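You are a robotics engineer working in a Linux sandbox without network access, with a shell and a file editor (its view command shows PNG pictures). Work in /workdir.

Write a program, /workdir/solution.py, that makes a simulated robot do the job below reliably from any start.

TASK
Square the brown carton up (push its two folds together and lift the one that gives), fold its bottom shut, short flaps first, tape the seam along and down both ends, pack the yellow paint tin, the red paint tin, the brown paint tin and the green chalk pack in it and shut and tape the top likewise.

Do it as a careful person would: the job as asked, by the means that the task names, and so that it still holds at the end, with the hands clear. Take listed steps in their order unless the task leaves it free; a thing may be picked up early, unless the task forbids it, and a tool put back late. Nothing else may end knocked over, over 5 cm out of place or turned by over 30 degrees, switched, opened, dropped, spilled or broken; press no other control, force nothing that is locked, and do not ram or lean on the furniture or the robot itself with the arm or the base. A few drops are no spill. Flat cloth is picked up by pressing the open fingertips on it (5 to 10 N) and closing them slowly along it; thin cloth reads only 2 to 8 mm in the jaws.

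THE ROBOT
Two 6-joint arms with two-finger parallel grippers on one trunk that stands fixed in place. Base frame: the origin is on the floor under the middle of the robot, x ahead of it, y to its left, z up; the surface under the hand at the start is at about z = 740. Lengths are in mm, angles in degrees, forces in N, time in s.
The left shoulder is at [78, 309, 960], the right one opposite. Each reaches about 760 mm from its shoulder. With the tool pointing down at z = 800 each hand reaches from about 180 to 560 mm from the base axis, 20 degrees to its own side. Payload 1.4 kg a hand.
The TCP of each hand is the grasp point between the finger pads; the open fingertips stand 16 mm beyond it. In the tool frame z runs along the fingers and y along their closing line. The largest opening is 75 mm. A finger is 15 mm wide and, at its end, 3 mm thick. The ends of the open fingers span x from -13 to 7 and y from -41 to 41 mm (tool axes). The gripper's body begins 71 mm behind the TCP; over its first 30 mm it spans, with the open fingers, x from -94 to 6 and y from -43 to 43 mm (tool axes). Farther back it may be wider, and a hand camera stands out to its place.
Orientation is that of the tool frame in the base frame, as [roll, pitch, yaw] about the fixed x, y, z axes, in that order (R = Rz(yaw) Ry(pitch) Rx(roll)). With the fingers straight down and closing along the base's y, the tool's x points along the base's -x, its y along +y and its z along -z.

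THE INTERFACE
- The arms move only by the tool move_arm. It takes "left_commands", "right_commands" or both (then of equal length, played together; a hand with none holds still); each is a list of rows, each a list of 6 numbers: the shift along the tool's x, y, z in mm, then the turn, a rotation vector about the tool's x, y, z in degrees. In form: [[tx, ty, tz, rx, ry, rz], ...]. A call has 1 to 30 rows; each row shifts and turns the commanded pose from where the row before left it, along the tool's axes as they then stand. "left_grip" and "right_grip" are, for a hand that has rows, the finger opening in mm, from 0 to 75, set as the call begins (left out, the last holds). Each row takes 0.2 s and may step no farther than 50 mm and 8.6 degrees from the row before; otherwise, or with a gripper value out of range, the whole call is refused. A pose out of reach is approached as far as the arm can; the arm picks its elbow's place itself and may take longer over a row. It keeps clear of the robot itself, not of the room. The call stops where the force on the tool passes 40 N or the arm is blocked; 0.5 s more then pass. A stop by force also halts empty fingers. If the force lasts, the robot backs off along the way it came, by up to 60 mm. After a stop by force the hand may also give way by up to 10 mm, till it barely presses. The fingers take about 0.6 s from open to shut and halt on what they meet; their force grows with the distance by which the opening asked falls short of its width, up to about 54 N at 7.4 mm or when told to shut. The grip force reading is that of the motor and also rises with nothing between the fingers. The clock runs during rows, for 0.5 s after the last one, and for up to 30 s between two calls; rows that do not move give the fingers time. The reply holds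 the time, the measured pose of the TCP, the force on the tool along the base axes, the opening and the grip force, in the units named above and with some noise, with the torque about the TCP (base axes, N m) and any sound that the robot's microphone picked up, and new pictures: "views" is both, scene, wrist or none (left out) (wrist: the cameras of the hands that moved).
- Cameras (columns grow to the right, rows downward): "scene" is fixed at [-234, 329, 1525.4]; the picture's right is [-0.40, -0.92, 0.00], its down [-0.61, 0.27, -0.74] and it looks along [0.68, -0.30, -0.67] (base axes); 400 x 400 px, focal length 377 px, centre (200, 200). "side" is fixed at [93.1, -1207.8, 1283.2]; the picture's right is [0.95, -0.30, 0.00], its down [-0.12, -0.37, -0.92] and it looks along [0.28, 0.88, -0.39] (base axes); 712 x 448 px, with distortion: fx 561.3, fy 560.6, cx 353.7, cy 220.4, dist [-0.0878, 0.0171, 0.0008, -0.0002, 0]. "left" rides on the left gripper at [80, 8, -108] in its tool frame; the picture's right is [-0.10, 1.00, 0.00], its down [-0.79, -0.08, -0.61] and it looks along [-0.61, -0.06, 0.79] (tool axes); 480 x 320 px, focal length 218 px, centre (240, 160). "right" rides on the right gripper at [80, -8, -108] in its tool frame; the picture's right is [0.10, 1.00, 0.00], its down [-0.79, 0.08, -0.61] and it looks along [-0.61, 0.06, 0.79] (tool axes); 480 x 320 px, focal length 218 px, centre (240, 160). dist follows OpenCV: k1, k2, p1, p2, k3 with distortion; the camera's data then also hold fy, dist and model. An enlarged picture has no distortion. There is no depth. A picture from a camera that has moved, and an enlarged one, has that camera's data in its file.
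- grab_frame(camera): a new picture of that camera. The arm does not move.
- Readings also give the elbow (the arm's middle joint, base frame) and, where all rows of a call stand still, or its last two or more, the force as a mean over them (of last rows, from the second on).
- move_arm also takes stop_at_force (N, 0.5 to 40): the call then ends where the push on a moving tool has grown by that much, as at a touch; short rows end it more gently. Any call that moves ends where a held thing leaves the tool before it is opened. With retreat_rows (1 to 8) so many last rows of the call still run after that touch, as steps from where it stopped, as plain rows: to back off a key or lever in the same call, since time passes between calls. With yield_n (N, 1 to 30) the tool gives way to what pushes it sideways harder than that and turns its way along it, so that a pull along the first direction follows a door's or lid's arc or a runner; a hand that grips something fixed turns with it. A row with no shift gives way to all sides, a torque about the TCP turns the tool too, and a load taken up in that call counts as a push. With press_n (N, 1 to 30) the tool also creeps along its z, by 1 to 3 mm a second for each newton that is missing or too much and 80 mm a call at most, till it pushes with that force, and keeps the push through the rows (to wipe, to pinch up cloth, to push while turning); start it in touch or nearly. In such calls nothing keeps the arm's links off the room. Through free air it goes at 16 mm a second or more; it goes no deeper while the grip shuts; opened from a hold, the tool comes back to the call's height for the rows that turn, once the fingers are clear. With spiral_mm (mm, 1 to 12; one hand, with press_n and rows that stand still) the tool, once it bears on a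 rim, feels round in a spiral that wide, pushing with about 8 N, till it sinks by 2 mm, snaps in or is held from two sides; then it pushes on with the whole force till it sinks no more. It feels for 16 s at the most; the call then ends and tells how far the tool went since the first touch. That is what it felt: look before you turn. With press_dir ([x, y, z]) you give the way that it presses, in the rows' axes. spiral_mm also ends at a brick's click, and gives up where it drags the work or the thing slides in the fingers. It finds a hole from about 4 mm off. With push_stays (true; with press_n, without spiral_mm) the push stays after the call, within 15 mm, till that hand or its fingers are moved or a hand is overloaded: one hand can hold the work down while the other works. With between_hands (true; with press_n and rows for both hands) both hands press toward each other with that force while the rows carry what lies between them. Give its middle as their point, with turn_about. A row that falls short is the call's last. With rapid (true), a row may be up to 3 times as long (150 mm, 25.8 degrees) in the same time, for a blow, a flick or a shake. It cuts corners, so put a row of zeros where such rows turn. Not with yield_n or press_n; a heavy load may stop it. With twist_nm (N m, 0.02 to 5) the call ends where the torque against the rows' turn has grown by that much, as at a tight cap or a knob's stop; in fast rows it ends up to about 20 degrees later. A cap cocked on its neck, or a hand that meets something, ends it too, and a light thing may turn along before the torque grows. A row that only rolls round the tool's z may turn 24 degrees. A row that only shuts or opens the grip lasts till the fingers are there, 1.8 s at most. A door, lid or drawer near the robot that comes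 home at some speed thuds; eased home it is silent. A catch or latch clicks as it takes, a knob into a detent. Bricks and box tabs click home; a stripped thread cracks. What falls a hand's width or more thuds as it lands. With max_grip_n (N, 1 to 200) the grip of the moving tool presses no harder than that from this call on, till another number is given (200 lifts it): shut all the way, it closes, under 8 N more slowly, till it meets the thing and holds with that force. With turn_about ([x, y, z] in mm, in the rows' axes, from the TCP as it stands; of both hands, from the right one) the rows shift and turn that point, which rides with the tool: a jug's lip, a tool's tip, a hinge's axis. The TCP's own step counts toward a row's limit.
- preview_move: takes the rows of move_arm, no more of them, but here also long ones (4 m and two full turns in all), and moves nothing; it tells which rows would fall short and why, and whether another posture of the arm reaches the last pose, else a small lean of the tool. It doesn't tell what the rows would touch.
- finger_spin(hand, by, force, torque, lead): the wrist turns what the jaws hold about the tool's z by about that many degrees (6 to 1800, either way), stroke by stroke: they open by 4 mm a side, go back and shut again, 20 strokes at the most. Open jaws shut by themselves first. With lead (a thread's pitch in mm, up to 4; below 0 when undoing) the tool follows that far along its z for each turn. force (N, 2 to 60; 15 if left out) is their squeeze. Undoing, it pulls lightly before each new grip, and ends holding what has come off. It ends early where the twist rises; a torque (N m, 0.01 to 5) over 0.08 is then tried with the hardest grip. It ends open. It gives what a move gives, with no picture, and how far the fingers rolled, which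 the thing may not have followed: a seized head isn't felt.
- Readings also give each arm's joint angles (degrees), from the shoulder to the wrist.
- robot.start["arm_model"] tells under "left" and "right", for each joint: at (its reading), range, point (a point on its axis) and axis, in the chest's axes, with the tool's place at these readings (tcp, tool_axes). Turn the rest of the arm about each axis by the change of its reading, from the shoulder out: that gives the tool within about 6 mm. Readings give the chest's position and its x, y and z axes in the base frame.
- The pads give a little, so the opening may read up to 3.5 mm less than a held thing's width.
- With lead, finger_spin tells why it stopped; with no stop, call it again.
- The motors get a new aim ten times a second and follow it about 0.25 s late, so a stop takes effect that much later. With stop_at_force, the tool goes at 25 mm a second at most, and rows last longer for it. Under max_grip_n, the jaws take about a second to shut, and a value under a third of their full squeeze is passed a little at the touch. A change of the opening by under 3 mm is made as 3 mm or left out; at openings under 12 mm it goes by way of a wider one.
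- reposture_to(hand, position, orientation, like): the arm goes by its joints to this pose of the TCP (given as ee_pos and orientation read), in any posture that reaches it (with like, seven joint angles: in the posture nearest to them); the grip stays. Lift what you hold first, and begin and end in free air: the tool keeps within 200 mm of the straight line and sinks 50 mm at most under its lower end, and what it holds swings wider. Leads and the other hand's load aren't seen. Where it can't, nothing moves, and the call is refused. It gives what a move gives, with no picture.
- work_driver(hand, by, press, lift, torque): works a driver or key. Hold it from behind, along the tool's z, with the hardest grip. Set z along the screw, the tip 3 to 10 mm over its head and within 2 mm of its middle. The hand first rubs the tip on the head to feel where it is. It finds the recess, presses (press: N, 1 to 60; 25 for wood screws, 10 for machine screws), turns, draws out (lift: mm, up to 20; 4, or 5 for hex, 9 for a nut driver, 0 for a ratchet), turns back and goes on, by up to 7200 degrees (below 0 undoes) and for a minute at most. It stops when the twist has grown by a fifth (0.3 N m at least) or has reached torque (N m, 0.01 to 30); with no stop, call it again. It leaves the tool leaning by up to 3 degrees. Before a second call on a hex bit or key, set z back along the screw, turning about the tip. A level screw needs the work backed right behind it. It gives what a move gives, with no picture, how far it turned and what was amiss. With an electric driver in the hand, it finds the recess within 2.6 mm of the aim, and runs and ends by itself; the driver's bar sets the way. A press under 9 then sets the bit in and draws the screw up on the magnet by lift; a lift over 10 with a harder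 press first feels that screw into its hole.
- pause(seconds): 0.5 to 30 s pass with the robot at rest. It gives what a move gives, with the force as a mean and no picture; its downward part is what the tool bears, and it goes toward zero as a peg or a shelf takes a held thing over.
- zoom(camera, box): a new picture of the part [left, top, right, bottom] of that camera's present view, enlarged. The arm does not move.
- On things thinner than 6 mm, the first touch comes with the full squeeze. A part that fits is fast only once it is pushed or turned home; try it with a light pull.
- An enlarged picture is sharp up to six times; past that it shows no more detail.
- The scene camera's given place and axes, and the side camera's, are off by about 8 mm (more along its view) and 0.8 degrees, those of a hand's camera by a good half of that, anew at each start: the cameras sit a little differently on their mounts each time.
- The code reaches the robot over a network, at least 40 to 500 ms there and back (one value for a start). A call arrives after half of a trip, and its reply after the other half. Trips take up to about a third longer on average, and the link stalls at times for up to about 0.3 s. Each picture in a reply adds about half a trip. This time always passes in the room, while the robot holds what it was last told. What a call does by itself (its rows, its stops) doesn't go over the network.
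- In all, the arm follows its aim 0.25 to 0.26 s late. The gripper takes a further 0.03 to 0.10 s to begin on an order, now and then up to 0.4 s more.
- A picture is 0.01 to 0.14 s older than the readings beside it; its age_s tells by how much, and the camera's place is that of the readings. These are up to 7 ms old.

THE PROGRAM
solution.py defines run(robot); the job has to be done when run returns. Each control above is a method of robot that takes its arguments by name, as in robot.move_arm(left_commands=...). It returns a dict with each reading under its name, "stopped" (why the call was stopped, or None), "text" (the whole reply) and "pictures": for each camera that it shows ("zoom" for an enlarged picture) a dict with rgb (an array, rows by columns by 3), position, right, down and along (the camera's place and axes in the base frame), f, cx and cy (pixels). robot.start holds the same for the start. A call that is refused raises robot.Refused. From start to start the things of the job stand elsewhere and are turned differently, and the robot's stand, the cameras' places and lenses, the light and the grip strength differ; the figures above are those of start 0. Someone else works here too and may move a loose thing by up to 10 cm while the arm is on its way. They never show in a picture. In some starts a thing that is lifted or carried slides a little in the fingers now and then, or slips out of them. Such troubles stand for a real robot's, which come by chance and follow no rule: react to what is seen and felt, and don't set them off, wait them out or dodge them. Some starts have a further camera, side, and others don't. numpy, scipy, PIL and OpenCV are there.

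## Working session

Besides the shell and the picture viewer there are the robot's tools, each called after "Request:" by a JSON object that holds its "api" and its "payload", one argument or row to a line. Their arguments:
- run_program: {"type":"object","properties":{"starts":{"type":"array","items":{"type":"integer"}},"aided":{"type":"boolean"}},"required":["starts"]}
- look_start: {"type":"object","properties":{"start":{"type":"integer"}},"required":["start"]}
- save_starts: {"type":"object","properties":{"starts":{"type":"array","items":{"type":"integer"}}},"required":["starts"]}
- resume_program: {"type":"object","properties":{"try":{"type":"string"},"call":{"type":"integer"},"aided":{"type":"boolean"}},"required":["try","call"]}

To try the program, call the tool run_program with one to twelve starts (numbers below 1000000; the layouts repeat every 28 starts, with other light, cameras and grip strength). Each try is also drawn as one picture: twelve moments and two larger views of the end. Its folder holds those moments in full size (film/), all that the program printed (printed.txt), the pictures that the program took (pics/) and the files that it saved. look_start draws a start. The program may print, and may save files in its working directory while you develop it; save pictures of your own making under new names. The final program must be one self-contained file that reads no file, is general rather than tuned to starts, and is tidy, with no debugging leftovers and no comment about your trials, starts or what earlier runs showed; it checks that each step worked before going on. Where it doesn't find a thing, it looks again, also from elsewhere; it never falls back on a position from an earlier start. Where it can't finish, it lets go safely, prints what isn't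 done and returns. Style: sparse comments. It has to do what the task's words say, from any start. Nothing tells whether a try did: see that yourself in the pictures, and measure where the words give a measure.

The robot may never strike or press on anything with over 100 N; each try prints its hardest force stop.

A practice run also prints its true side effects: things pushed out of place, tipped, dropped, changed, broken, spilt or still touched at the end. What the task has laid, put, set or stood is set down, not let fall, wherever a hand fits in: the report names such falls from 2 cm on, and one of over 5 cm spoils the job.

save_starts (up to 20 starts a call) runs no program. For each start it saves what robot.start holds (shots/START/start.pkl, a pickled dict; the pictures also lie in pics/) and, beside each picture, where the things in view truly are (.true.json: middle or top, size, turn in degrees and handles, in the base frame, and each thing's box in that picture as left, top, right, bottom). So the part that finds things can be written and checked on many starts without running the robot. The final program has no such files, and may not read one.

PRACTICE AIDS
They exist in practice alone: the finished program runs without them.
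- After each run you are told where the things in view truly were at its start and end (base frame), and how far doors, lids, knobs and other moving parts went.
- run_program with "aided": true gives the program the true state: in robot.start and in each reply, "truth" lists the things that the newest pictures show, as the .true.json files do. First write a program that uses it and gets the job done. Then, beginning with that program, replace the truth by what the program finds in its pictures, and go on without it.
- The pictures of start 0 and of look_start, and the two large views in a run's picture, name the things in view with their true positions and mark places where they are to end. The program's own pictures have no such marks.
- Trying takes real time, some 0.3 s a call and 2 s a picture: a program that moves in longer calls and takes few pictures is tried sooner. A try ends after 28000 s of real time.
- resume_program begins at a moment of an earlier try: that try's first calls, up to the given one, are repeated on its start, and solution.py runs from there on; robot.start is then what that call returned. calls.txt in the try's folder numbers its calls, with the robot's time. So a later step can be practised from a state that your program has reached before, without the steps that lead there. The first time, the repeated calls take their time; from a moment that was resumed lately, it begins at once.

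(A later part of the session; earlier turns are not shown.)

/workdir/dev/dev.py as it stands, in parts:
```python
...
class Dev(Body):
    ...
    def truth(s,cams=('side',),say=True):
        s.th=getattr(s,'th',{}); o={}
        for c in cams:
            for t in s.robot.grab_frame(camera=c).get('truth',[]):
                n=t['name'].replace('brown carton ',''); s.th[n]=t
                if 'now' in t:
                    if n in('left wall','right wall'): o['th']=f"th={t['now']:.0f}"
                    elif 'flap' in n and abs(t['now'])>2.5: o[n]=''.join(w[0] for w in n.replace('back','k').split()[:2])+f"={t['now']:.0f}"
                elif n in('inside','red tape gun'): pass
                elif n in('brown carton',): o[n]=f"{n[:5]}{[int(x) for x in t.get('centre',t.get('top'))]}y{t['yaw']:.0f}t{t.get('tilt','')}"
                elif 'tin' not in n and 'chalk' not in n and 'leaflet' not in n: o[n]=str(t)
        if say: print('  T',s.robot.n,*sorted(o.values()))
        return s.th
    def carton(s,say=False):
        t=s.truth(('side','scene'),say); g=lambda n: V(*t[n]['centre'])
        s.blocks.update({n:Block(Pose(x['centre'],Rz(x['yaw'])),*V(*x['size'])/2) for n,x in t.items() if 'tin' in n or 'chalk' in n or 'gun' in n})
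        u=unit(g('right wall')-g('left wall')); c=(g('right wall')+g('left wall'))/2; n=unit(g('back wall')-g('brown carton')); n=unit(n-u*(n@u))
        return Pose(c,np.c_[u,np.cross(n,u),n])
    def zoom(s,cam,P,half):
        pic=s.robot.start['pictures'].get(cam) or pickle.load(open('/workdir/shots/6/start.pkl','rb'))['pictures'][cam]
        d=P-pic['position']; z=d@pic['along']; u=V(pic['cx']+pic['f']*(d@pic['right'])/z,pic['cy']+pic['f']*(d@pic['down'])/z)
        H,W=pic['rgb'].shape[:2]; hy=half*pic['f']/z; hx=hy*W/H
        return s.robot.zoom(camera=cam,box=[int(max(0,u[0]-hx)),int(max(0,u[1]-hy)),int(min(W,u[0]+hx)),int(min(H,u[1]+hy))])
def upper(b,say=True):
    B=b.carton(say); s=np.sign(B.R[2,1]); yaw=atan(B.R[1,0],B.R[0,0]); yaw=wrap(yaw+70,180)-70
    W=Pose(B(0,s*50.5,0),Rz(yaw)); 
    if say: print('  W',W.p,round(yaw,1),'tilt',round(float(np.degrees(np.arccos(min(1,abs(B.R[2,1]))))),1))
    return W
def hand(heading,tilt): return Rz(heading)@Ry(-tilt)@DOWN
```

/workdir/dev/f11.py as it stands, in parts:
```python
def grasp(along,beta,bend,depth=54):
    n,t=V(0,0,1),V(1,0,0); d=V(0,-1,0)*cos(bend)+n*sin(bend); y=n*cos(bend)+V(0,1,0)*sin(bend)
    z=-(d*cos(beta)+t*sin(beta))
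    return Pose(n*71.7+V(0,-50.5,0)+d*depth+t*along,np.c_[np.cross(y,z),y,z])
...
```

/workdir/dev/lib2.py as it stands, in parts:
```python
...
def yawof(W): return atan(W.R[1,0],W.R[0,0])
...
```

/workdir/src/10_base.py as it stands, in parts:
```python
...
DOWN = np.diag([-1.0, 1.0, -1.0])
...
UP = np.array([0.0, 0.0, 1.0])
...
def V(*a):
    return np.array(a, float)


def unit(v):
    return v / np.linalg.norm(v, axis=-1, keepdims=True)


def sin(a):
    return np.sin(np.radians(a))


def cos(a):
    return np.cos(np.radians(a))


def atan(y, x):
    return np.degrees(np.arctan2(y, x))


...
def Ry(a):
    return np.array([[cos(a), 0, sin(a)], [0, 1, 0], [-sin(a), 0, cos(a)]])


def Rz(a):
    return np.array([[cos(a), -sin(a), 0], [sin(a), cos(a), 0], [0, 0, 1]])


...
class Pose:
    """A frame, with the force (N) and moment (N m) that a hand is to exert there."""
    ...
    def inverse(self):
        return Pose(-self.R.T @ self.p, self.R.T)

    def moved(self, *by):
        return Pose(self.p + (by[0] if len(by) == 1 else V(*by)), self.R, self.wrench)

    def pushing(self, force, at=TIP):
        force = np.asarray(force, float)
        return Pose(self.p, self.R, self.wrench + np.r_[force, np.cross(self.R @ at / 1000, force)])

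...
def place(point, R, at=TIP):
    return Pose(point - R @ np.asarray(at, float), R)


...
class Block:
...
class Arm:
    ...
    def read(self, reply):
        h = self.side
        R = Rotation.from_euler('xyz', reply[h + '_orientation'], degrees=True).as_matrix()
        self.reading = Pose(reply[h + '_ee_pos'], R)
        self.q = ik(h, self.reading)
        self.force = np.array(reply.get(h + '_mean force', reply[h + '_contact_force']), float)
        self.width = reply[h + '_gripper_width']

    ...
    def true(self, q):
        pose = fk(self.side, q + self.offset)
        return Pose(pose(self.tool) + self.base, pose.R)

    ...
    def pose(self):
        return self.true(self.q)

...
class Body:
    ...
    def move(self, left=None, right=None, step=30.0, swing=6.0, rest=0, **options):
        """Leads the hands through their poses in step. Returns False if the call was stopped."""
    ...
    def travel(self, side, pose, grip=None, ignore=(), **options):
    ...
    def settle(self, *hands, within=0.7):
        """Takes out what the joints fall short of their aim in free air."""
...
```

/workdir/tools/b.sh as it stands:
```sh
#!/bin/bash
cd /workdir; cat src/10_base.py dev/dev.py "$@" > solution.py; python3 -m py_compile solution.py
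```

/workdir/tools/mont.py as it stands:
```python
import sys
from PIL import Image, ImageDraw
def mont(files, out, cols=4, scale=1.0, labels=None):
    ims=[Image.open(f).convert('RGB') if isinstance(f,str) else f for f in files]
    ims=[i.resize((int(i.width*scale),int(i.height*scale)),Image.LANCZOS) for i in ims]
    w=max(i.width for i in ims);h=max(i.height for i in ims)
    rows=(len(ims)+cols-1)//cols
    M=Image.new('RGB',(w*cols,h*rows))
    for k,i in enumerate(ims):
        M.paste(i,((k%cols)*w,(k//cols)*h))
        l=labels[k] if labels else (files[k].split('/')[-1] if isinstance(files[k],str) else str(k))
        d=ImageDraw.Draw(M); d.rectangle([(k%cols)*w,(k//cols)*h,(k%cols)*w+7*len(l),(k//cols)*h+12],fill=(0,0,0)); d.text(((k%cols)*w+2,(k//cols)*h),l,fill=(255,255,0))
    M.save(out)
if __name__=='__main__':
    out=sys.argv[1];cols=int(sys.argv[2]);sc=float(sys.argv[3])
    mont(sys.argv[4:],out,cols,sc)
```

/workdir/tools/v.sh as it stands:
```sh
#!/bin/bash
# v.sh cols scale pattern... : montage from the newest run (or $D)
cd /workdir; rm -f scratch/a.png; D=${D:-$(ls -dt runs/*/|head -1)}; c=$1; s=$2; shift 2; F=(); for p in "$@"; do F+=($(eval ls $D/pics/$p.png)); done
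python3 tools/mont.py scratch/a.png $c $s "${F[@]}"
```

Request:
{"api": "resume_program", "payload": {
  "try": "048_start6",
  "call": 350,
  "aided": true
}}

```text
start 6: the program ran to its end; ended at 303 s after 44 calls; force stops 0; side effects: none; picture: runs/049_start6/film.png
truly, at the start (base frame, mm): brown carton middle [420.0, -60.0, 742.0], turned -90.0 degrees; yellow paint tin middle [457.0, 199.0, 759.0], turned 2.0 degrees; brown carton inside top [375.0, -60.0, 813.0], turned -90.0 degrees; red paint tin middle [604.0, 130.0, 759.0], turned -175.0 degrees; brown paint tin middle [474.0, 302.0, 759.0], turned -159.0 degrees; green chalk pack middle [342.0, 296.0, 753.0], turned -70.0 degrees; brown carton left bottom flap middle [338.0, -30.0, 748.0], turned to 0.0 degrees (shut 90.0, open 0.0); brown carton front bottom flap middle [334.0, -60.0, 742.0], turned to 0.0 degrees (shut 90.0, open 0.0); brown carton left wall middle [420.0, -30.0, 748.0], turned to 2.0 degrees (shut 90.0, open 0.0); brown carton back bottom flap middle [334.0, -200.0, 751.0], turned to 0.0 degrees (shut 90.0, open 0.0); brown carton right bottom flap middle [338.0, -230.0, 744.0], turned to -0.0 degrees (shut 90.0, open 0.0); brown carton back wall middle [420.0, -200.0, 751.0], turned to 178.0 degrees (shut 90.0, open 0.0); brown carton left top flap middle [502.0, -30.0, 748.0], turned to 0.0 degrees (shut 90.0, open 0.0); brown carton front top flap middle [506.0, -60.0, 742.0], turned to 0.0 degrees (shut 90.0, open 0.0); brown carton right wall middle [420.0, -230.0, 744.0], turned to 2.0 degrees (shut 90.0, open 0.0); brown carton back top flap middle [506.0, -200.0, 751.0], turned to 0.0 degrees (shut 90.0, open 0.0)
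truly, at the end (base frame, mm): brown carton middle [395.0, -126.0, 861.0], turned -60.0 degrees; yellow paint tin middle [457.0, 199.0, 759.0], turned 2.0 degrees; brown carton inside top [458.0, -90.0, 906.0], turned -60.0 degrees; red paint tin middle [604.0, 130.0, 759.0], turned -175.0 degrees; brown paint tin middle [474.0, 302.0, 759.0], turned -159.0 degrees; green chalk pack middle [342.0, 296.0, 753.0], turned -70.0 degrees; brown carton left bottom flap middle [425.0, -36.0, 909.0], turned to 88.3 degrees (shut 90.0, open 0.0); brown carton front bottom flap middle [415.0, -114.0, 940.0], turned to 39.5 degrees (shut 90.0, open 0.0); brown carton back bottom flap middle [503.0, -71.0, 940.0], turned to 39.9 degrees (shut 90.0, open 0.0); brown carton left top flap middle [409.0, -4.0, 779.0], turned to -0.0 degrees (shut 90.0, open 0.0); brown carton back wall middle [523.0, -60.0, 861.0], turned to 92.5 degrees (shut 90.0, open 0.0); brown carton right bottom flap middle [493.0, -150.0, 903.0], turned to 98.2 degrees (shut 90.0, open 0.0); brown carton front top flap middle [396.0, -126.0, 775.0], turned to 0.7 degrees (shut 90.0, open 0.0); brown carton back top flap middle [522.0, -60.0, 775.0], turned to 1.2 degrees (shut 90.0, open 0.0); brown carton right wall middle [510.0, -181.0, 861.0], turned to 87.5 degrees (shut 90.0, open 0.0); brown carton right top flap middle [509.0, -181.0, 779.0], turned to -0.0 degrees (shut 90.0, open 0.0)
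truly, parts that move: brown carton left bottom flap turns from 90 (shut) to 0 (open) degrees: 0 at the start, 0 to 89.3 on the way, 88.3 at the end; brown carton front bottom flap turns from 90 (shut) to 0 (open) degrees: 0 at the start, -0.9 to 78.7 on the way, 39.5 at the end; brown carton left wall turns from 90 (shut) to 0 (open) degrees: 2 at the start, 2 to 89.1 on the way, 87.5 at the end; brown carton back bottom flap turns from 90 (shut) to 0 (open) degrees: 0 at the start, -1.2 to 79.3 on the way, 39.9 at the end; brown carton right bottom flap turns from 90 (shut) to 0 (open) degrees: -0 at the start, -0 to 98.3 on the way, 98.2 at the end; brown carton back wall turns from 90 (shut) to 0 (open) degrees: 178 at the start, 90.9 to 178 on the way, 92.5 at the end; brown carton left top flap turns from 90 (shut) to 0 (open) degrees: 0 at the start, 0 to 0 on the way, -0 at the end; brown carton front top flap turns from 90 (shut) to 0 (open) degrees: 0 at the start, 0 to 1.2 on the way, 0.7 at the end
  T 352 brown[400, -122, 861]y-60t90 lb=88 rb=98 th=87
  W [464.5 -88.5 911.5] -60.3 tilt 0.0
  355 l p [481.8  21.6 964.2] err [-2.4 -0.1 -1.3] rot [ 0.   0.2 -0.1] F [-4.3  2.3  0.6] w 2.5
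  T 356 brown[397, -123, 861]y-60t90 lb=88 rb=98 th=87
  357 l p [459.7   9.4 958.3] err [-1.  1.  0.] rot [-0.4  0.5  0.2] F [4.8 0.  2.6] w 2.5
  T 359 brown[396, -124, 861]y-60t90 kb=29 lb=88 rb=98 th=87
  W [460.2 -91.2 912.5] -60.2 tilt 0.4
  360 l p [445.    0.7 942.9] err [-0.8  0.9  0.4] rot [-0.1 -0.2  0.3] F [0.4 0.9 6.2] w 2.5
  T 362 brown[396, -124, 861]y-60t90 kb=55 lb=88 rb=98 th=87
  W [460.5 -91.5 911.5] -60.3 tilt 0.0
  363 l p [436.1  -4.2 924.7] err [-1.9  0.4  3.8] rot [-1.   0.2  0.4] F [1.8 0.5 4.6] w 2.5
  T 365 brown[395, -124, 862]y-60t90 kb=79 lb=89 rb=98 th=87
  W [459.4 -91.3 912. ] -60.3 tilt 0.3
  T 370 brown[394, -124, 861]y-61t90 kb=40 lb=88 rb=98 th=87
  T 373 brown[394, -124, 861]y-61t90 kb=40 lb=88 rb=98 th=87
  W [458.5 -92.  911.5] -60.9 tilt 0.0
  376 l p [350.8 -50.9 963.8] err [-3.2  0.8 -1.7] rot [0.3 0.4 0.1] F [-2.   3.1  0.9] w 2.5
  T 377 brown[390, -126, 862]y-61t90 kb=40 lb=88 rb=98 th=87
  378 l p [374.8 -36.8 956.1] err [-2.9  1.7 -2.2] rot [ 0.4  0.4 -0.5] F [-3.4  1.1  2.7] w 2.5
  T 380 brown[392, -126, 862]y-61t90 fb=29 kb=40 lb=88 rb=98 th=88
  W [456.3 -93.3 912.5] -61.3 tilt 0.4
  381 l p [389.  -29.5 941.7] err [-3.7  0.7 -0.8] rot [ 0.4  0.3 -0.8] F [-4.1  0.   4.6] w 2.5
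  T 383 brown[392, -126, 862]y-61t90 fb=54 kb=40 lb=88 rb=98 th=88
  W [456.3 -93.3 912.5] -61.3 tilt 0.4
  384 l p [397.9 -24.4 922.9] err [-2.6  1.4  2.1] rot [-0.  -0.5 -0.6] F [-4.1  1.   7.5] w 2.5
  T 386 brown[395, -125, 862]y-61t90 fb=79 kb=40 lb=89 rb=98 th=88
  W [459.  -92.  912.5] -60.7 tilt 0.0
  T 391 brown[395, -126, 861]y-60t90 fb=40 kb=40 lb=88 rb=98 th=88
  T 394 brown[395, -126, 861]y-60t90 fb=40 kb=40 lb=88 rb=98 th=88
  W [459.5 -92.5 911.5] -60.3 tilt 0.0
```

```bash
cd /workdir; tools/v.sh 2 0.7 '*zoom'
```

```text
(no output)
```

View /workdir/scratch/a.png

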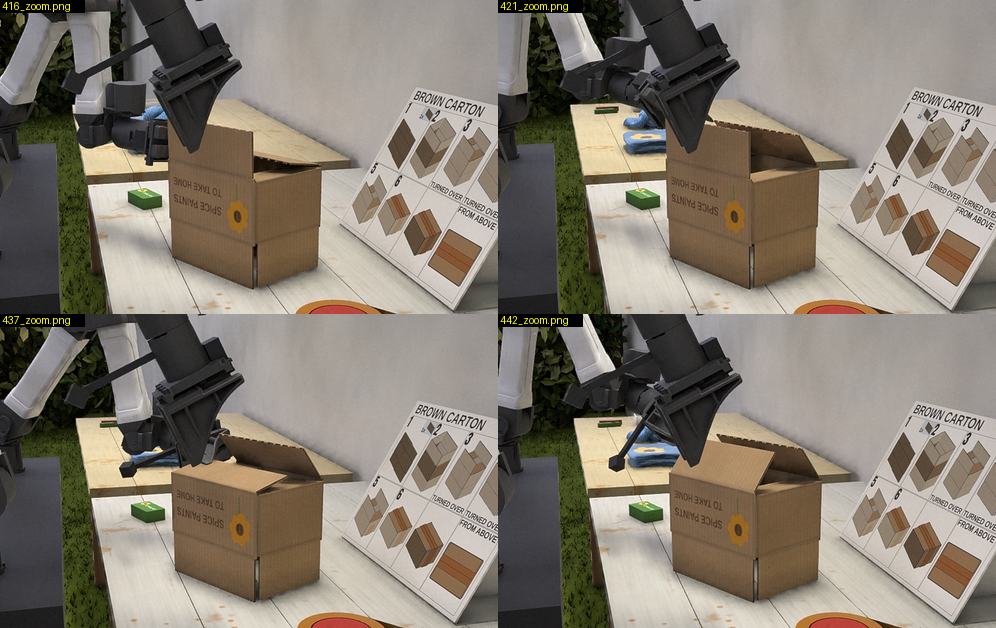

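```bash
cd /workdir; cat scratch/k2.py; cat dev/e15.py; ls scratch; python3 - <<'E'
import json
for t in json.load(open('shots/6/pics/000_side.true.json'))['things']:
    if 'carton' not in t['name']: print(t)
E
grep -l "gun" dev/*.py; ls runs | tr '\n' ' '
```

```text
exec(open('/workdir/src/10_base.py').read())
import itertools
np.set_printoptions(precision=0, suppress=True, linewidth=200)
hb=hand_balls(20)
def grasp(flap,along,beta,flip,bend):
    # box frame: x=u, y=v (bottom flaps at -y), z=toward back wall
    n,t,r,hv={'R':(V(1,0,0),V(0,0,1),101.7,47),'L':(V(-1,0,0),V(0,0,1),101.7,47),'K':(V(0,0,1),V(1,0,0),71.7,50.5)}[flap]
    d=V(0,-1,0)*cos(bend)+n*sin(bend); nn=n*cos(bend)+V(0,1,0)*sin(bend)
    p=n*r+V(0,-hv,0)+d*58+t*along
    z=-(d*cos(beta)+t*sin(beta)); y=flip*nn
    return Pose(p,np.c_[np.cross(y,z),y,z])
def sc(side,B,G):
    H=B@G; q=ik(side,H); s=slack(q)
    if s<-5: return s
    own=balls(side,q,hb)
    return min(s,(own[:,2]-own[:,3]).min()-750,Block(B,104,122,74).gap(own[14:])+5)
for cx,cy,y0 in ((430,-80,-90),(430,-80,-70),(490,-80,-90)):
  out=[]
  for side,flap,flip in itertools.product(SIDE,'RLK',(1,-1)):
    for along in ((-25,0,25) if flap!='K' else (-60,0,60)):
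      for beta in range(-60,61,10):
        for m0 in ((0,) if flap!='K' else (0,15,30)):
          s0=sc(side,Pose((cx,cy,813.5),Rz(y0)),grasp(flap,along,beta,flip,m0))
          if s0<3: continue
          for y1 in range(-180,180,30):
            s1=sc(side,Pose((cx,cy,870),Rz(y1)@Rx(-90)),grasp(flap,along,beta,flip,0 if flap=='K' else -8))
            out.append((round(min(s0,s1)),side,flap,flip,along,beta,m0,y1,round(s0),round(s1)))
  print(cx,cy,y0)
  for y1 in range(-180,180,30): print('  ',sorted([o for o in out if o[7]==y1])[::-1][:2])
def run(robot):
    b=TBot(robot,state=('/workdir/runs/016_start6/states.pkl',13))
    grasp=(V(-85,-21,0),Ry(-25)@DOWN); gi=inv(grasp); loc=lambda P: gi[0]+gi[1]@V(*P)
    def G(P,lean=55,F=(0,0,0)): return wrench('right',comp(gunpose(P,0,lean),grasp),[(V(0,0,4.7),loc((-10,-10,0))),(V(*F),loc(ROLLER))])
    def gun(z=True):
        g=comp(b.true('right'),gi); r=b.last
        print('    roller',g[0]+g[1]@ROLLER,'lean',np.degrees(np.arctan2(g[1][0,0],-g[1][2,0])).round(1),'F',r['right_contact_force'],'M',r['right_moment'],r['stopped'],[l for l in r['text'].split('\n') if 'ound' in l])
        if z: r=b.zoom('side',[240,190,420,303])
    Lf=lambda z,F: push('left',at(V(510,28,z),Ry(-25)@Rx(-40)@DOWN,TIP),V(0,0,-F),TIP)
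    b.mv(left=[Lf(790,0),Lf(750,0),Lf(747,12)],step=15);b.mv(right=[G((440,-28,810),40)],step=15,say=False); gun(0)
    for lean,F,x in ((40,10,440),(5,10,400)):
        print('lean',lean)
        b.mv(right=[G((x,-28,800),lean)],step=20,turn=5,say=False)
        b.mv(right=[G((x,-28,768),lean),G((x,-28,760),lean,F=(0,0,-F))],step=10,turn=2,say=False); gun(0)
        b.mv(right=[G((x-70,-28,760),lean,F=(0,0,-F))],step=8,turn=2,say=False); gun(0)
        b.mv(right=[G((x-70,-28,800),lean)],step=8,turn=2,say=False); gun()
    b.truth()
a.png
b.png
c.png
k1.py
k2.py
k3.py
k4.py
k5.py
t.py
{'name': 'yellow paint tin', 'centre': [457.0, 199.0, 759.0], 'size': [50.0, 50.0, 38.0], 'yaw': 2.0, 'tilt': 0, 'foot_top_z': [740.0, 778.0], 'box': [321, 232, 341, 251]}
{'name': 'red paint tin', 'centre': [604.0, 130.0, 759.0], 'size': [50.0, 50.0, 38.0], 'yaw': -175.0, 'tilt': 0, 'foot_top_z': [740.0, 778.0], 'box': [384, 235, 404, 255]}
{'name': 'brown paint tin', 'centre': [474.0, 302.0, 759.0], 'size': [50.0, 50.0, 38.0], 'yaw': -159.0, 'tilt': 0, 'foot_top_z': [740.0, 778.0], 'box': [320, 222, 338, 235]}
{'name': 'green chalk pack', 'centre': [342.0, 296.0, 753.0], 'size': [75.0, 45.0, 26.0], 'yaw': -70.0, 'tilt': 0, 'foot_top_z': [740.0, 766.0], 'box': [269, 229, 296, 246]}
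dev/dev.py
dev/e12.py
dev/e13.py
dev/e14.py
dev/e15.py
dev/lib1.py
003_start1 004_start1 005_start13 005_start2 005_start25 006_start22 007_start25 007_start6 008_start1 009_start6 010_start1 011_start6 012_start6 013_start6 014_start6 015_start6 016_start6 017_start6 018_start6 019_start6 020_start6 021_start6 022_start6 023_start6 024_start6 025_start6 026_start6 027_start6 028_start6 029_start6 030_start6 031_start6 032_start6 033_start6 034_start6 035_start6 036_start6 037_start6 038_start6 039_start6 040_start6 041_start6 042_start6 043_start6 044_start6 045_start6 046_start6 047_start6 048_start6 049_start6 
```

```bash
cd /workdir; cat dev/e12.py; python3 - <<'E'
import json,glob
for n in range(28):
    o=[]
    d={}
    for f in glob.glob(f'shots/{n}/pics/*.true.json'):
        for t in json.load(open(f))['things']: d[t['name']]=t
    g=d.get('red tape gun'); c=d['brown carton']
    l=[t for k,t in d.items() if 'leaflet' in k]
    print(n,'gun',g and (g['centre'][:2],g['yaw']),'carton',c['centre'][:2],c['yaw'],'side' if glob.glob(f'shots/{n}/pics/*side*') else '-',l and (l[0].get('centre'),l[0].get('yaw')))
E
ls runs/016_start6/pics | head -30
```

```text
def run(robot):
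    b=TBot(robot)
    G0=(V(488,-441,769),Rz(10)); grasp=(V(-85,-24.5,0),Ry(-25)@DOWN)
    T=comp(G0,grasp); up=lambda T,z:(T[0]+V(0,0,z),T[1])
    def fix(h,T,n=2,**k):
        e=V(0,0,0); w=V(0,0,0)
        for i in range(n):
            p,R=b.true(h); e+=T[0]-p; w+=lg(T[1]@R.T); b.mv(**{h:[(T[0]+e,rv(w)@T[1])]},**k)
    def gun():
        r=b.grab('side')
        for t in r['truth']:
            if 'gun' in t['name'] or 'tape' in t['name']: print('   ',t)
        print('    expected',comp(comp(b.true('right'),inv(grasp)),(V(-36,-8.5,0),np.eye(3)))[0],'F',b.last['right_contact_force'],'M',b.last['right_moment'])
    b.mv(right=[up(T,100),up(T,30)],rg=50); b.mv(right=[T],step=15); fix('right',T,1,views='wrist'); gun()
    b.mv(right=[b.tgt['right']]*4,rg=0); gun()
    b.mv(right=[up(T,100)],step=15); gun()
    b.zoom('side',[300,150,600,340])
    T1=comp(gunpose((520,-130,850),0,55),grasp)
    b.mv(right=[up(T,200),T1],step=25,turn=5); fix('right',T1,1); gun()
    b.mv(left=[at(V(440,10,800),Rx(-25)@DOWN,TIP)],lg_=0)
    b.zoom('side',[220,130,520,320])
000_left.json
000_left.png
000_right.json
000_right.png
000_scene.json
000_scene.png
000_side.json
000_side.png
003_right.json
003_right.png
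005_side.json
005_side.png
007_side.json
007_side.png
009_side.json
009_side.png
010_zoom.json
010_zoom.png
014_side.json
014_side.png
016_zoom.json
016_zoom.pngTraceback (most recent call last):
  File "<stdin>", line 7, in <module>
KeyError: 'brown carton'
```

```bash
cd /workdir; python3 - <<'E'
import json,glob
for n in range(28):
    o=[]
    d={}
    for f in glob.glob(f'shots/{n}/pics/*.true.json'):
        for t in json.load(open(f))['things']: d[t['name']]=t
    g=d.get('red tape gun'); c=d.get('brown carton')
    l=[t for k,t in d.items() if 'leaflet' in k]
    print(n,'gun',g and (g['centre'][:2],g['yaw']),'carton',c and (c['centre'][:2],c['yaw']),'side' if glob.glob(f'shots/{n}/pics/*side*') else '-',l and (l[0].get('centre'),l[0].get('yaw')))
E
D=runs/016_start6 tools/v.sh 2 0.8 '*zoom' '003_right'
```

```text
0 gun None carton None side []
1 gun ([479.0, -561.0], -12.0) carton ([385.0, -263.0], -16.0) side []
2 gun None carton ([351.0, -74.0], -88.0) side []
3 gun None carton ([495.0, -48.0], -97.0) side []
4 gun None carton None side []
5 gun None carton ([522.0, 48.0], -91.0) side []
6 gun None carton ([420.0, -60.0], -90.0) side []
7 gun None carton ([297.0, -180.0], -63.0) side []
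8 gun None carton ([432.0, -101.0], -107.0) side []
9 gun None carton None side []
10 gun None carton None side []
11 gun None carton ([361.0, -160.0], -95.0) side []
12 gun None carton ([392.0, -131.0], -75.0) side []
13 gun None carton ([403.0, -201.0], -97.0) side []
14 gun None carton ([445.0, -75.0], -68.0) side []
15 gun None carton ([522.0, -98.0], -106.0) side []
16 gun None carton ([509.0, -181.0], -76.0) side []
17 gun None carton ([299.0, -123.0], -78.0) side ([733.0, -201.0, 873.0], -96.0)
18 gun None carton ([344.0, -132.0], -95.0) side []
19 gun None carton ([499.0, -46.0], -88.0) side []
20 gun None carton ([429.0, -110.0], 10.0) side []
21 gun ([579.0, -447.0], 5.0) carton ([471.0, -133.0], -54.0) side []
22 gun None carton ([431.0, -86.0], -89.0) side []
23 gun None carton ([453.0, -166.0], -38.0) side []
24 gun None carton ([410.0, -172.0], -63.0) side []
25 gun None carton ([446.0, -42.0], -90.0) side []
26 gun None carton ([402.0, -84.0], -96.0) side []
27 gun None carton None side []
```

View /workdir/scratch/a.png

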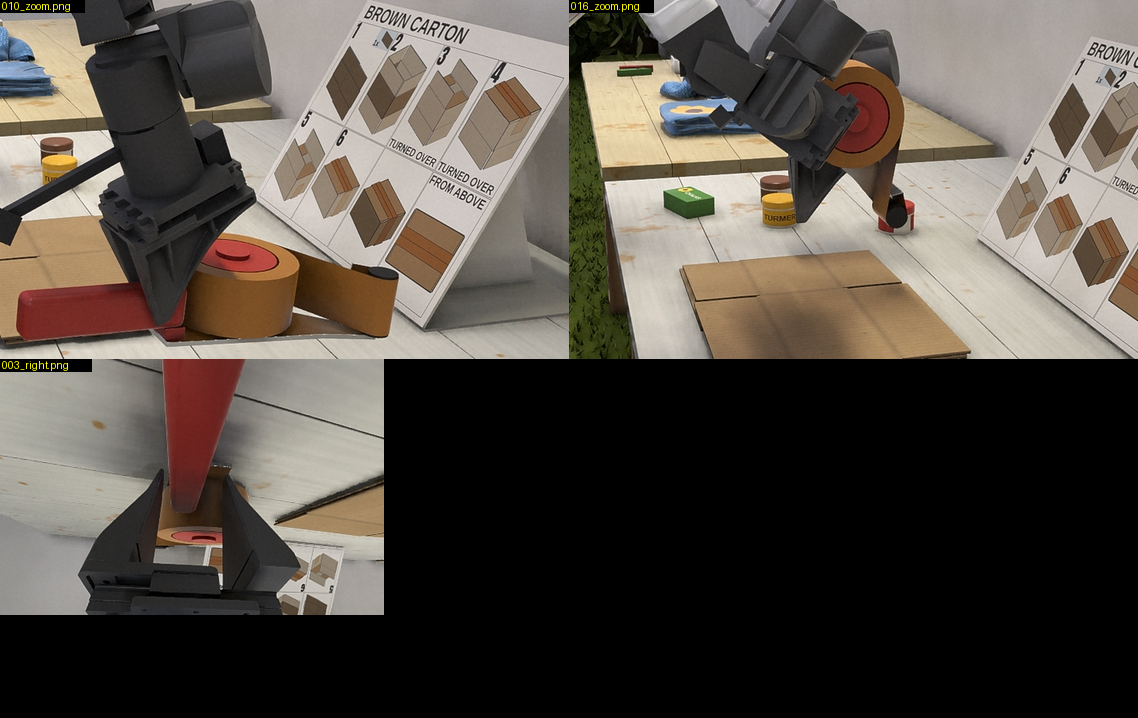

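```bash
cd /workdir; cat > dev/lib3.py <<'E'
ROLLER=V(105,-62,0); COM=V(-10,-10,0)
NAT=Pose((-85,-23,0),Ry(-25)@DOWN); REV=Pose((-82,-23,0),Ry(-15)@Rz(180)@DOWN)
def gun_truth(b):
    t=b.truth(('right','side'),False).get('red tape gun'); print('  gun',t and (t['centre'],t['yaw'],t['tilt']))
    if t: R=Rz(t['yaw']); return Pose(V(*t['centre'][:2],769)+R@V(36,8.5,0),R)
def take_gun(b,G,grasp):
    g=G@grasp; a=b.right
    b.travel('right',g.moved(0,0,70),55,ignore=('red tape gun',)); b.move(right=g,step=15); b.settle('right'); b.move(right=[g]*4,right_grip=0,say=1)
    gi=grasp.inverse(); a.load=(4.7,gi(COM)); a.held=np.c_[gi(V((0,0,0),(105,-62,0),(60,-40,0),(-130,-23,0),(-175,-23,0))),(60,28,30,22,22)]
    b.move(right=g.moved(0,0,50),step=15,say=1)
def put_gun(b,G,grasp):
    g=G@grasp; a=b.right
    b.move(right=g.moved(0,0,8),step=15); b.settle('right'); b.move(right=g,step=4); a.load=None; a.held=np.zeros((0,4)); b.move(right=g,say=1)
    b.move(right=[g]*3,right_grip=55); b.move(right=g.moved(0,0,70))
def gunpose(W,u,z,lean,n=0):
    R=W.R@Ry(-lean)@np.array([[0,1,0],[0,0,-1],[-1,0,0.]])
    return place(W(u,n,z),R,ROLLER)
def press(b,W,u=-65,tilt=35,N=12):
    P=lambda z,F=0: place(W(u,0,z),hand(yawof(W),tilt),V(5,0,16)).pushing(-F*UP)
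    b.travel('left',P(80),75); b.settle('left'); b.move(left=P(42,3),step=10,say=1,tr=1)
    b.move(left=P(25,9),step=5,say=1,tr=1,left_grip=60); b.move(left=P(12,11),step=5,say=1,tr=1,left_grip=45); b.move(left=P(3,N),step=4,say=1,tr=1)
    return P
E
cat > dev/g5.py <<'E'
def run(robot):
    b=Dev(robot,('049_start6',394))
    W=upper(b); b.blocks['box']=Block(W.moved(0,0,-58),104,76,114)
    G0=Pose((488,-441,769),Rz(10)); G1=place(V(400,-470,769),Rz(65),NAT.p)
    take_gun(b,G0,NAT); b.move(right=(G1@NAT).moved(0,0,50)); put_gun(b,G1,NAT); b.zoom('side',G1.p,300)
    print(G1.p); gun_truth(b)
    take_gun(b,G1,REV); b.zoom('side',G1.p,300)
    b.travel('right',gunpose(W,150,-40,15)@REV); b.settle('right'); gun_truth(b)
    press(b,W); b.zoom('side',W.p,250)
E
tools/b.sh dev/lib2.py dev/lib3.py dev/g5.py
```

```text
(no output)
```

Request:
{"api": "resume_program", "payload": {
  "try": "049_start6",
  "call": 394,
  "aided": true
}}

```text
start 6: the program crashed; ended at 303 s after 2 calls; force stops 0; side effects: none; picture: runs/050_start6/film.png
truly, at the start (base frame, mm): brown carton middle [420.0, -60.0, 742.0], turned -90.0 degrees; yellow paint tin middle [457.0, 199.0, 759.0], turned 2.0 degrees; brown carton inside top [375.0, -60.0, 813.0], turned -90.0 degrees; red paint tin middle [604.0, 130.0, 759.0], turned -175.0 degrees; brown paint tin middle [474.0, 302.0, 759.0], turned -159.0 degrees; green chalk pack middle [342.0, 296.0, 753.0], turned -70.0 degrees; brown carton left bottom flap middle [338.0, -30.0, 748.0], turned to 0.0 degrees (shut 90.0, open 0.0); brown carton front bottom flap middle [334.0, -60.0, 742.0], turned to 0.0 degrees (shut 90.0, open 0.0); brown carton left wall middle [420.0, -30.0, 748.0], turned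 to 2.0 degrees (shut 90.0, open 0.0); brown carton back bottom flap middle [334.0, -200.0, 751.0], turned to 0.0 degrees (shut 90.0, open 0.0); brown carton right bottom flap middle [338.0, -230.0, 744.0], turned to -0.0 degrees (shut 90.0, open 0.0); brown carton back wall middle [420.0, -200.0, 751.0], turned to 178.0 degrees (shut 90.0, open 0.0); brown carton left top flap middle [502.0, -30.0, 748.0], turned to 0.0 degrees (shut 90.0, open 0.0); brown carton front top flap middle [506.0, -60.0, 742.0], turned to 0.0 degrees (shut 90.0, open 0.0); brown carton right wall middle [420.0, -230.0, 744.0], turned to 2.0 degrees (shut 90.0, open 0.0); brown carton back top flap middle [506.0, -200.0, 751.0], turned to 0.0 degrees (shut 90.0, open 0.0)
truly, at the end (base frame, mm): brown carton middle [395.0, -126.0, 861.0], turned -60.0 degrees; yellow paint tin middle [457.0, 199.0, 759.0], turned 2.0 degrees; brown carton inside top [458.0, -90.0, 906.0], turned -60.0 degrees; red paint tin middle [604.0, 130.0, 759.0], turned -175.0 degrees; brown paint tin middle [474.0, 302.0, 759.0], turned -159.0 degrees; green chalk pack middle [342.0, 296.0, 753.0], turned -70.0 degrees; brown carton left bottom flap middle [425.0, -36.0, 909.0], turned to 88.3 degrees (shut 90.0, open 0.0); brown carton front bottom flap middle [415.0, -114.0, 940.0], turned to 39.5 degrees (shut 90.0, open 0.0); brown carton back bottom flap middle [503.0, -71.0, 940.0], turned to 39.9 degrees (shut 90.0, open 0.0); brown carton left top flap middle [409.0, -4.0, 779.0], turned to -0.0 degrees (shut 90.0, open 0.0); brown carton back wall middle [523.0, -60.0, 861.0], turned to 92.5 degrees (shut 90.0, open 0.0); brown carton right bottom flap middle [493.0, -150.0, 903.0], turned to 98.2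 degrees (shut 90.0, open 0.0); brown carton front top flap middle [396.0, -126.0, 775.0], turned to 0.7 degrees (shut 90.0, open 0.0); brown carton right wall middle [510.0, -181.0, 861.0], turned to 87.5 degrees (shut 90.0, open 0.0); brown carton right top flap middle [509.0, -181.0, 779.0], turned to -0.0 degrees (shut 90.0, open 0.0); red tape gun middle [454.0, -456.0, 769.0], turned 10.0 degrees
truly, parts that move: brown carton left bottom flap turns from 90 (shut) to 0 (open) degrees: 0 at the start, 0 to 89.3 on the way, 88.3 at the end; brown carton front bottom flap turns from 90 (shut) to 0 (open) degrees: 0 at the start, -0.9 to 78.7 on the way, 39.5 at the end; brown carton left wall turns from 90 (shut) to 0 (open) degrees: 2 at the start, 2 to 2 on the way, 2 at the end; brown carton back bottom flap turns from 90 (shut) to 0 (open) degrees: 0 at the start, 0 to 79.3 on the way, 39.9 at the end; brown carton right bottom flap turns from 90 (shut) to 0 (open) degrees: -0 at the start, -0 to 98.2 on the way, 98.2 at the end; brown carton back wall turns from 90 (shut) to 0 (open) degrees: 178 at the start, 91.9 to 178 on the way, 92.5 at the end; brown carton left top flap turns from 90 (shut) to 0 (open) degrees: 0 at the start, 0 to 0 on the way, -0 at the end; brown carton front top flap turns from 90 (shut) to 0 (open) degrees: 0 at the start, 0 to 1.2 on the way, 0.7 at the end
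  T 396 brown[395, -126, 861]y-60t90 fb=40 kb=40 lb=88 rb=98 th=88
Traceback (most recent call last):
  File "solution.py", line 553, in run
    W=upper(b); b.blocks['box']=Block(W.moved(0,0,-58),104,76,114)
  File "solution.py", line 423, in upper
    B=b.carton(say); s=np.sign(B.R[2,1]); yaw=atan(B.R[1,0],B.R[0,0]); yaw=wrap(yaw+70,180)-70
  File "solution.py", line 415, in carton
    u=unit(g('right wall')-g('left wall')); c=(g('right wall')+g('left wall'))/2; n=unit(g('back wall')-g('brown carton')); n=unit(n-u*(n@u))
                           ~^^^^^^^^^^^^^
  File "solution.py", line 413, in <lambda>
    t=s.truth(('side','scene'),say); g=lambda n: V(*t[n]['centre'])
                                                    ~^^^
KeyError: 'left wall'
```

```bash
cd /workdir; tools/v.sh 2 0.8 '*zoom'
```

```text
ls: cannot access 'runs/050_start6//pics/*zoom.png': No such file or directory
Traceback (most recent call last):
  File "/workdir/tools/mont.py", line 16, in <module>
    mont(sys.argv[4:],out,cols,sc)
    ~~~~^^^^^^^^^^^^^^^^^^^^^^^^^^
  File "/workdir/tools/mont.py", line 6, in mont
    w=max(i.width for i in ims);h=max(i.height for i in ims)
ValueError: max() iterable argument is empty
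```

View /workdir/scratch/a.png

```text
The path /workdir/scratch/a.png does not exist. Please provide a valid path.
```

```bash
cd /workdir; python3 - <<'E'
s=open('dev/dev.py').read()
old=s[s.index("        u=unit(g('right wall')"):s.index("        return Pose(c,np.c_[u,np.cross(n,u),n])")]
new="""        F=s.fresh; f=g('brown carton')
        if 'left wall' in F and 'right wall' in F: c=(g('right wall')+g('left wall'))/2; u=unit(g('right wall')-g('left wall')); n=unit(c-f)
        elif 'back wall' in F: c=(g('back wall')+f)/2; n=unit(g('back wall')-f); u=unit(g('right wall')-c) if 'right wall' in F else unit(c-g('left wall'))
        else:
            k='right wall' if 'right wall' in F else 'left wall'; u=Rz(t['brown carton']['yaw'])[:,0]; d=g(k)-f; u=u*np.sign(d@u)*(1 if k[0]=='r' else -1); n=unit(d-u*(d@u)); c=f+n*71.7
        n=unit(n-u*(n@u))
"""
s=s.replace(old,new).replace("s.th=getattr(s,'th',{}); o={}","s.th=getattr(s,'th',{}); o={}; s.fresh=set()").replace("s.th[n]=t\n","s.th[n]=t; s.fresh.add(n)\n")
open('dev/dev.py','w').write(s)
E
tools/b.sh dev/lib2.py dev/lib3.py dev/g5.py
```

```text
(no output)
```

Request:
{"api": "resume_program", "payload": {
  "try": "049_start6",
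  "call": 394,
  "aided": true
}}

```text
start 6: the program ran to its end; ended at 364 s after 53 calls; force stops 0; side effects: carton back bottom is still touched; carton front bottom is still touched; tape gun is still touched; picture: runs/051_start6/film.png
truly, at the start (base frame, mm): brown carton middle [420.0, -60.0, 742.0], turned -90.0 degrees; yellow paint tin middle [457.0, 199.0, 759.0], turned 2.0 degrees; brown carton inside top [375.0, -60.0, 813.0], turned -90.0 degrees; red paint tin middle [604.0, 130.0, 759.0], turned -175.0 degrees; brown paint tin middle [474.0, 302.0, 759.0], turned -159.0 degrees; green chalk pack middle [342.0, 296.0, 753.0], turned -70.0 degrees; brown carton left bottom flap middle [338.0, -30.0, 748.0], turned to 0.0 degrees (shut 90.0, open 0.0); brown carton front bottom flap middle [334.0, -60.0, 742.0], turned to 0.0 degrees (shut 90.0, open 0.0); brown carton left wall middle [420.0, -30.0, 748.0], turned to 2.0 degrees (shut 90.0, open 0.0); brown carton back bottom flap middle [334.0, -200.0, 751.0], turned to 0.0 degrees (shut 90.0, open 0.0); brown carton right bottom flap middle [338.0, -230.0, 744.0], turned to -0.0 degrees (shut 90.0, open 0.0); brown carton back wall middle [420.0, -200.0, 751.0], turned to 178.0 degrees (shut 90.0, open 0.0); brown carton left top flap middle [502.0, -30.0, 748.0], turned to 0.0 degrees (shut 90.0, open 0.0); brown carton front top flap middle [506.0, -60.0, 742.0], turned to 0.0 degrees (shut 90.0, open 0.0); brown carton right wall middle [420.0, -230.0, 744.0], turned to 2.0 degrees (shut 90.0, open 0.0); brown carton back top flap middle [506.0, -200.0, 751.0], turned to 0.0 degrees (shut 90.0, open 0.0)
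truly, at the end (base frame, mm): brown carton middle [397.0, -124.0, 861.0], turned -60.0 degrees; brown carton inside top [459.0, -89.0, 906.0], turned -60.0 degrees; green chalk pack middle [342.0, 296.0, 753.0], turned -70.0 degrees; brown carton left bottom flap middle [427.0, -35.0, 908.0], turned to 90.1 degrees (shut 90.0, open 0.0); brown carton front bottom flap middle [428.0, -106.0, 912.0], turned to 90.3 degrees (shut 90.0, open 0.0); red tape gun middle [537.0, -235.0, 1024.0], turned -57.0 degrees; brown carton left wall middle [410.0, -3.0, 861.0], turned to 87.3 degrees (shut 90.0, open 0.0); brown carton back bottom flap middle [494.0, -76.0, 912.0], turned to 90.3 degrees (shut 90.0, open 0.0); brown carton back wall middle [525.0, -59.0, 861.0], turned to 92.7 degrees (shut 90.0, open 0.0); brown carton right bottom flap middle [495.0, -149.0, 903.0], turned to 98.1 degrees (shut 90.0, open 0.0); brown carton left top flap middle [410.0, -3.0, 779.0], turned to -0.0 degrees (shut 90.0, open 0.0); brown carton front top flap middle [397.0, -124.0, 775.0], turned to 0.1 degrees (shut 90.0, open 0.0); brown carton right wall middle [511.0, -180.0, 861.0], turned to 87.3 degrees (shut 90.0, open 0.0); brown carton right top flap middle [511.0, -180.0, 779.0], turned to -0.0 degrees (shut 90.0, open 0.0); carton leaflet middle [789.0, -150.0, 873.0], turned -90.0 degrees
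truly, parts that move: brown carton left bottom flap turns from 90 (shut) to 0 (open) degrees: 0 at the start, 0 to 90.1 on the way, 90.1 at the end; brown carton front bottom flap turns from 90 (shut) to 0 (open) degrees: 0 at the start, 0 to 90.3 on the way, 90.3 at the end; brown carton left wall turns from 90 (shut) to 0 (open) degrees: 2 at the start, 2 to 87.5 on the way, 87.3 at the end; brown carton back bottom flap turns from 90 (shut) to 0 (open) degrees: 0 at the start, 0 to 90.3 on the way, 90.3 at the end; brown carton right bottom flap turns from 90 (shut) to 0 (open) degrees: -0 at the start, -0 to 98.2 on the way, 98.1 at the end; brown carton back wall turns from 90 (shut) to 0 (open) degrees: 178 at the start, 92.5 to 178 on the way, 92.7 at the end; brown carton left top flap turns from 90 (shut) to 0 (open) degrees: 0 at the start, 0 to 0 on the way, -0 at the end; brown carton front top flap turns from 90 (shut) to 0 (open) degrees: 0 at the start, 0 to 0.7 on the way, 0.1 at the end
  T 396 brown[395, -126, 861]y-60t90 fb=40 kb=40 lb=88 rb=98 th=88
  W [459.5 -92.5 911.5] -60.3 tilt 0.0
  402 r p [ 409.8 -480.3  770. ] err [ 1.5 -1.9  1. ] rot [-0.1 -0.1 -0.1] F [-0.2  0.8 -0.2] w 21.8
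  403 r p [ 411.6 -481.4  819. ] err [ 3.3 -3.  -0. ] rot [-0.3 -0.6 -0. ] F [-0.1  1.8 -6.9] w 21.8
  412 r p [ 400.4 -470.7  771.4] err [ 0.4 -0.7  2.4] rot [-0.4 -0.5 -0.1] F [-1.2  0.5  2.2] w 21.8
[ 415.1 -383.2  769. ]
  gun ([404.0, -415.0, 769.0], 65.0, 0)
  422 r p [ 401.1 -467.1  769.4] err [-0.2  0.2  0.4] rot [0.  0.  0.1] F [-0.5  2.1  0.4] w 21.8
  423 r p [ 402.2 -467.   816.9] err [ 0.9  0.3 -2.1] rot [ 0.3 -0.   0. ] F [ 0.6  0.3 -7.4] w 21.8
  gun ([538.0, -236.0, 1025.0], -57.0, 91)
  439 l p [423.5 -28.4 963. ] err [-1.2  3.2 -6.5] rot [0.9 0.8 0.1] F [ 5.5 -5.6  4.5] w 75.1
  T 440 brown[395, -126, 861]y-60t90 fb=44 kb=50 lb=88 rb=98 th=88
  441 l p [420.1 -28.8 945.3] err [-4.7  2.9 -7.2] rot [ 0.7  1.1 -0.3] F [-3.   2.4  5.8] w 60.1
  T 442 brown[396, -125, 861]y-60t90 fb=64 kb=72 lb=89 rb=98 th=87
  443 l p [420.3 -27.7 935.7] err [-4.4  3.9 -3.7] rot [ 0.6  1.  -0.2] F [0.5 0.7 9.3] w 44.8
  T 444 brown[397, -124, 861]y-60t90 fb=79 kb=83 lb=89 rb=98 th=87
  445 l p [420.8 -27.5 927.6] err [-4.   4.1 -2.9] rot [ 0.7  0.9 -0.1] F [-0.2 -1.1 14.5] w 44.8
  T 446 brown[397, -124, 861]y-60t90 fb=90 kb=90 lb=90 rb=98 th=87
```

```bash
cd /workdir; tools/v.sh 2 0.8 '*zoom'
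```

```text
(no output)
```

View /workdir/scratch/a.png

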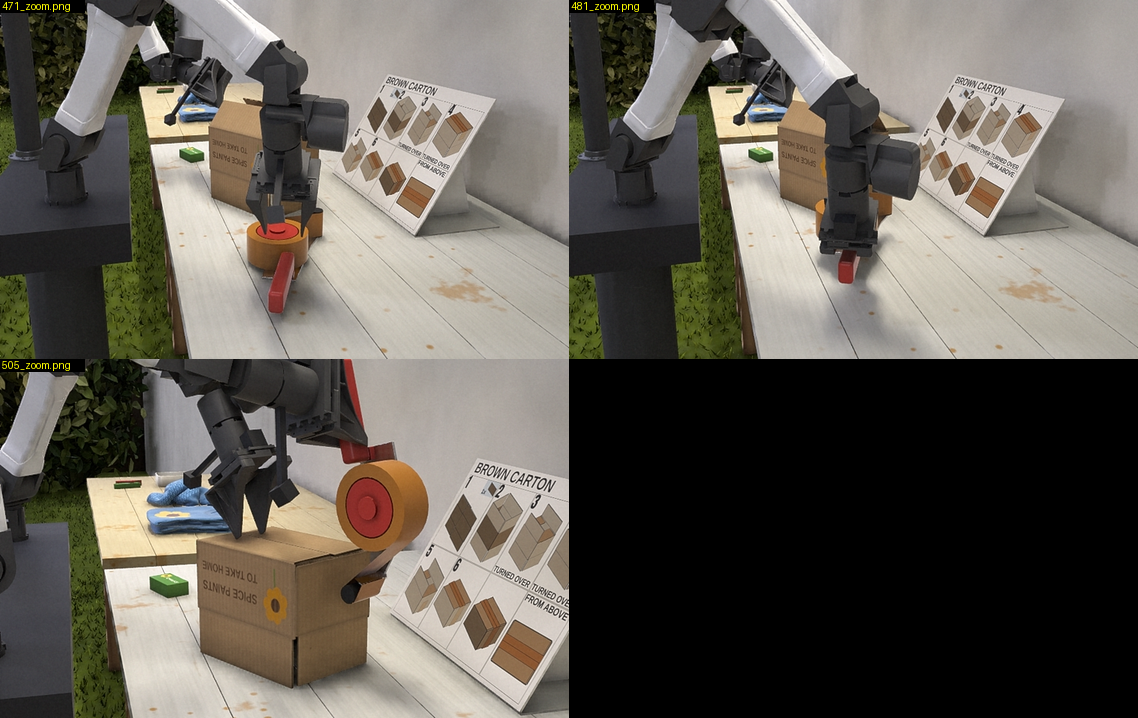

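```bash
cd /workdir; cat >> dev/lib3.py <<'E'
def around(s):
    """roller centre (u,z), surface angle for the way s from the right top edge"""
    arc=12*np.pi/2
    if s<0: return 115.5,3.5+s,-90
    if s<arc: a=-90+90*s/arc; return 103.5-12*sin(a),3.5+12*cos(a),a
    if s<arc+207: return 103.5-(s-arc),15.5,0
    if s<2*arc+207: a=90*(s-arc-207)/arc; return -103.5-12*sin(a),3.5+12*cos(a),a
    return -115.5,3.5-(s-2*arc-207),90
def tape_pose(W,s,lean,F=0,out=0,T=0):
    u,z,a=around(s); nrm=W.R@V(-sin(a),0,cos(a)); t=W.R@V(-cos(a),0,-sin(a))
    return (gunpose(W,u,z,lean)@REV).moved(nrm*out).pushing(-F*nrm+T*t,REV.inverse()(ROLLER))
def roller(b,W):
    g=b.right.pose@REV.inverse(); l=W.inverse()@g; print('    roller',l(ROLLER),'lean %.1f'%atan(l.R[0,0],-l.R[2,0]),'F',W.R.T@b.right.force,'Fl',W.R.T@b.left.force,'w',b.right.width)
E
cat > dev/g6.py <<'E'
def run(robot):
    b=Dev(robot,('051_start6',447))
    W=upper(b)
    def go(P,z=True,**k):
        b.move(right=P,step=k.pop('step',10),swing=3,**k); roller(b,W); b.truth()
        if z: b.zoom('side',W(60,0,0),170)
    go([tape_pose(W,-50,15,0,15),tape_pose(W,-50,15,4)],rest=2)
    go([tape_pose(W,-10,15,4)])
    go([tape_pose(W,s,15,4) for s in (0,6,12,19,30)])
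    go([tape_pose(W,100,15,4)])
    print(b.reply['text'])
E
tools/b.sh dev/lib2.py dev/lib3.py dev/g6.py
```

```text
(no output)
```

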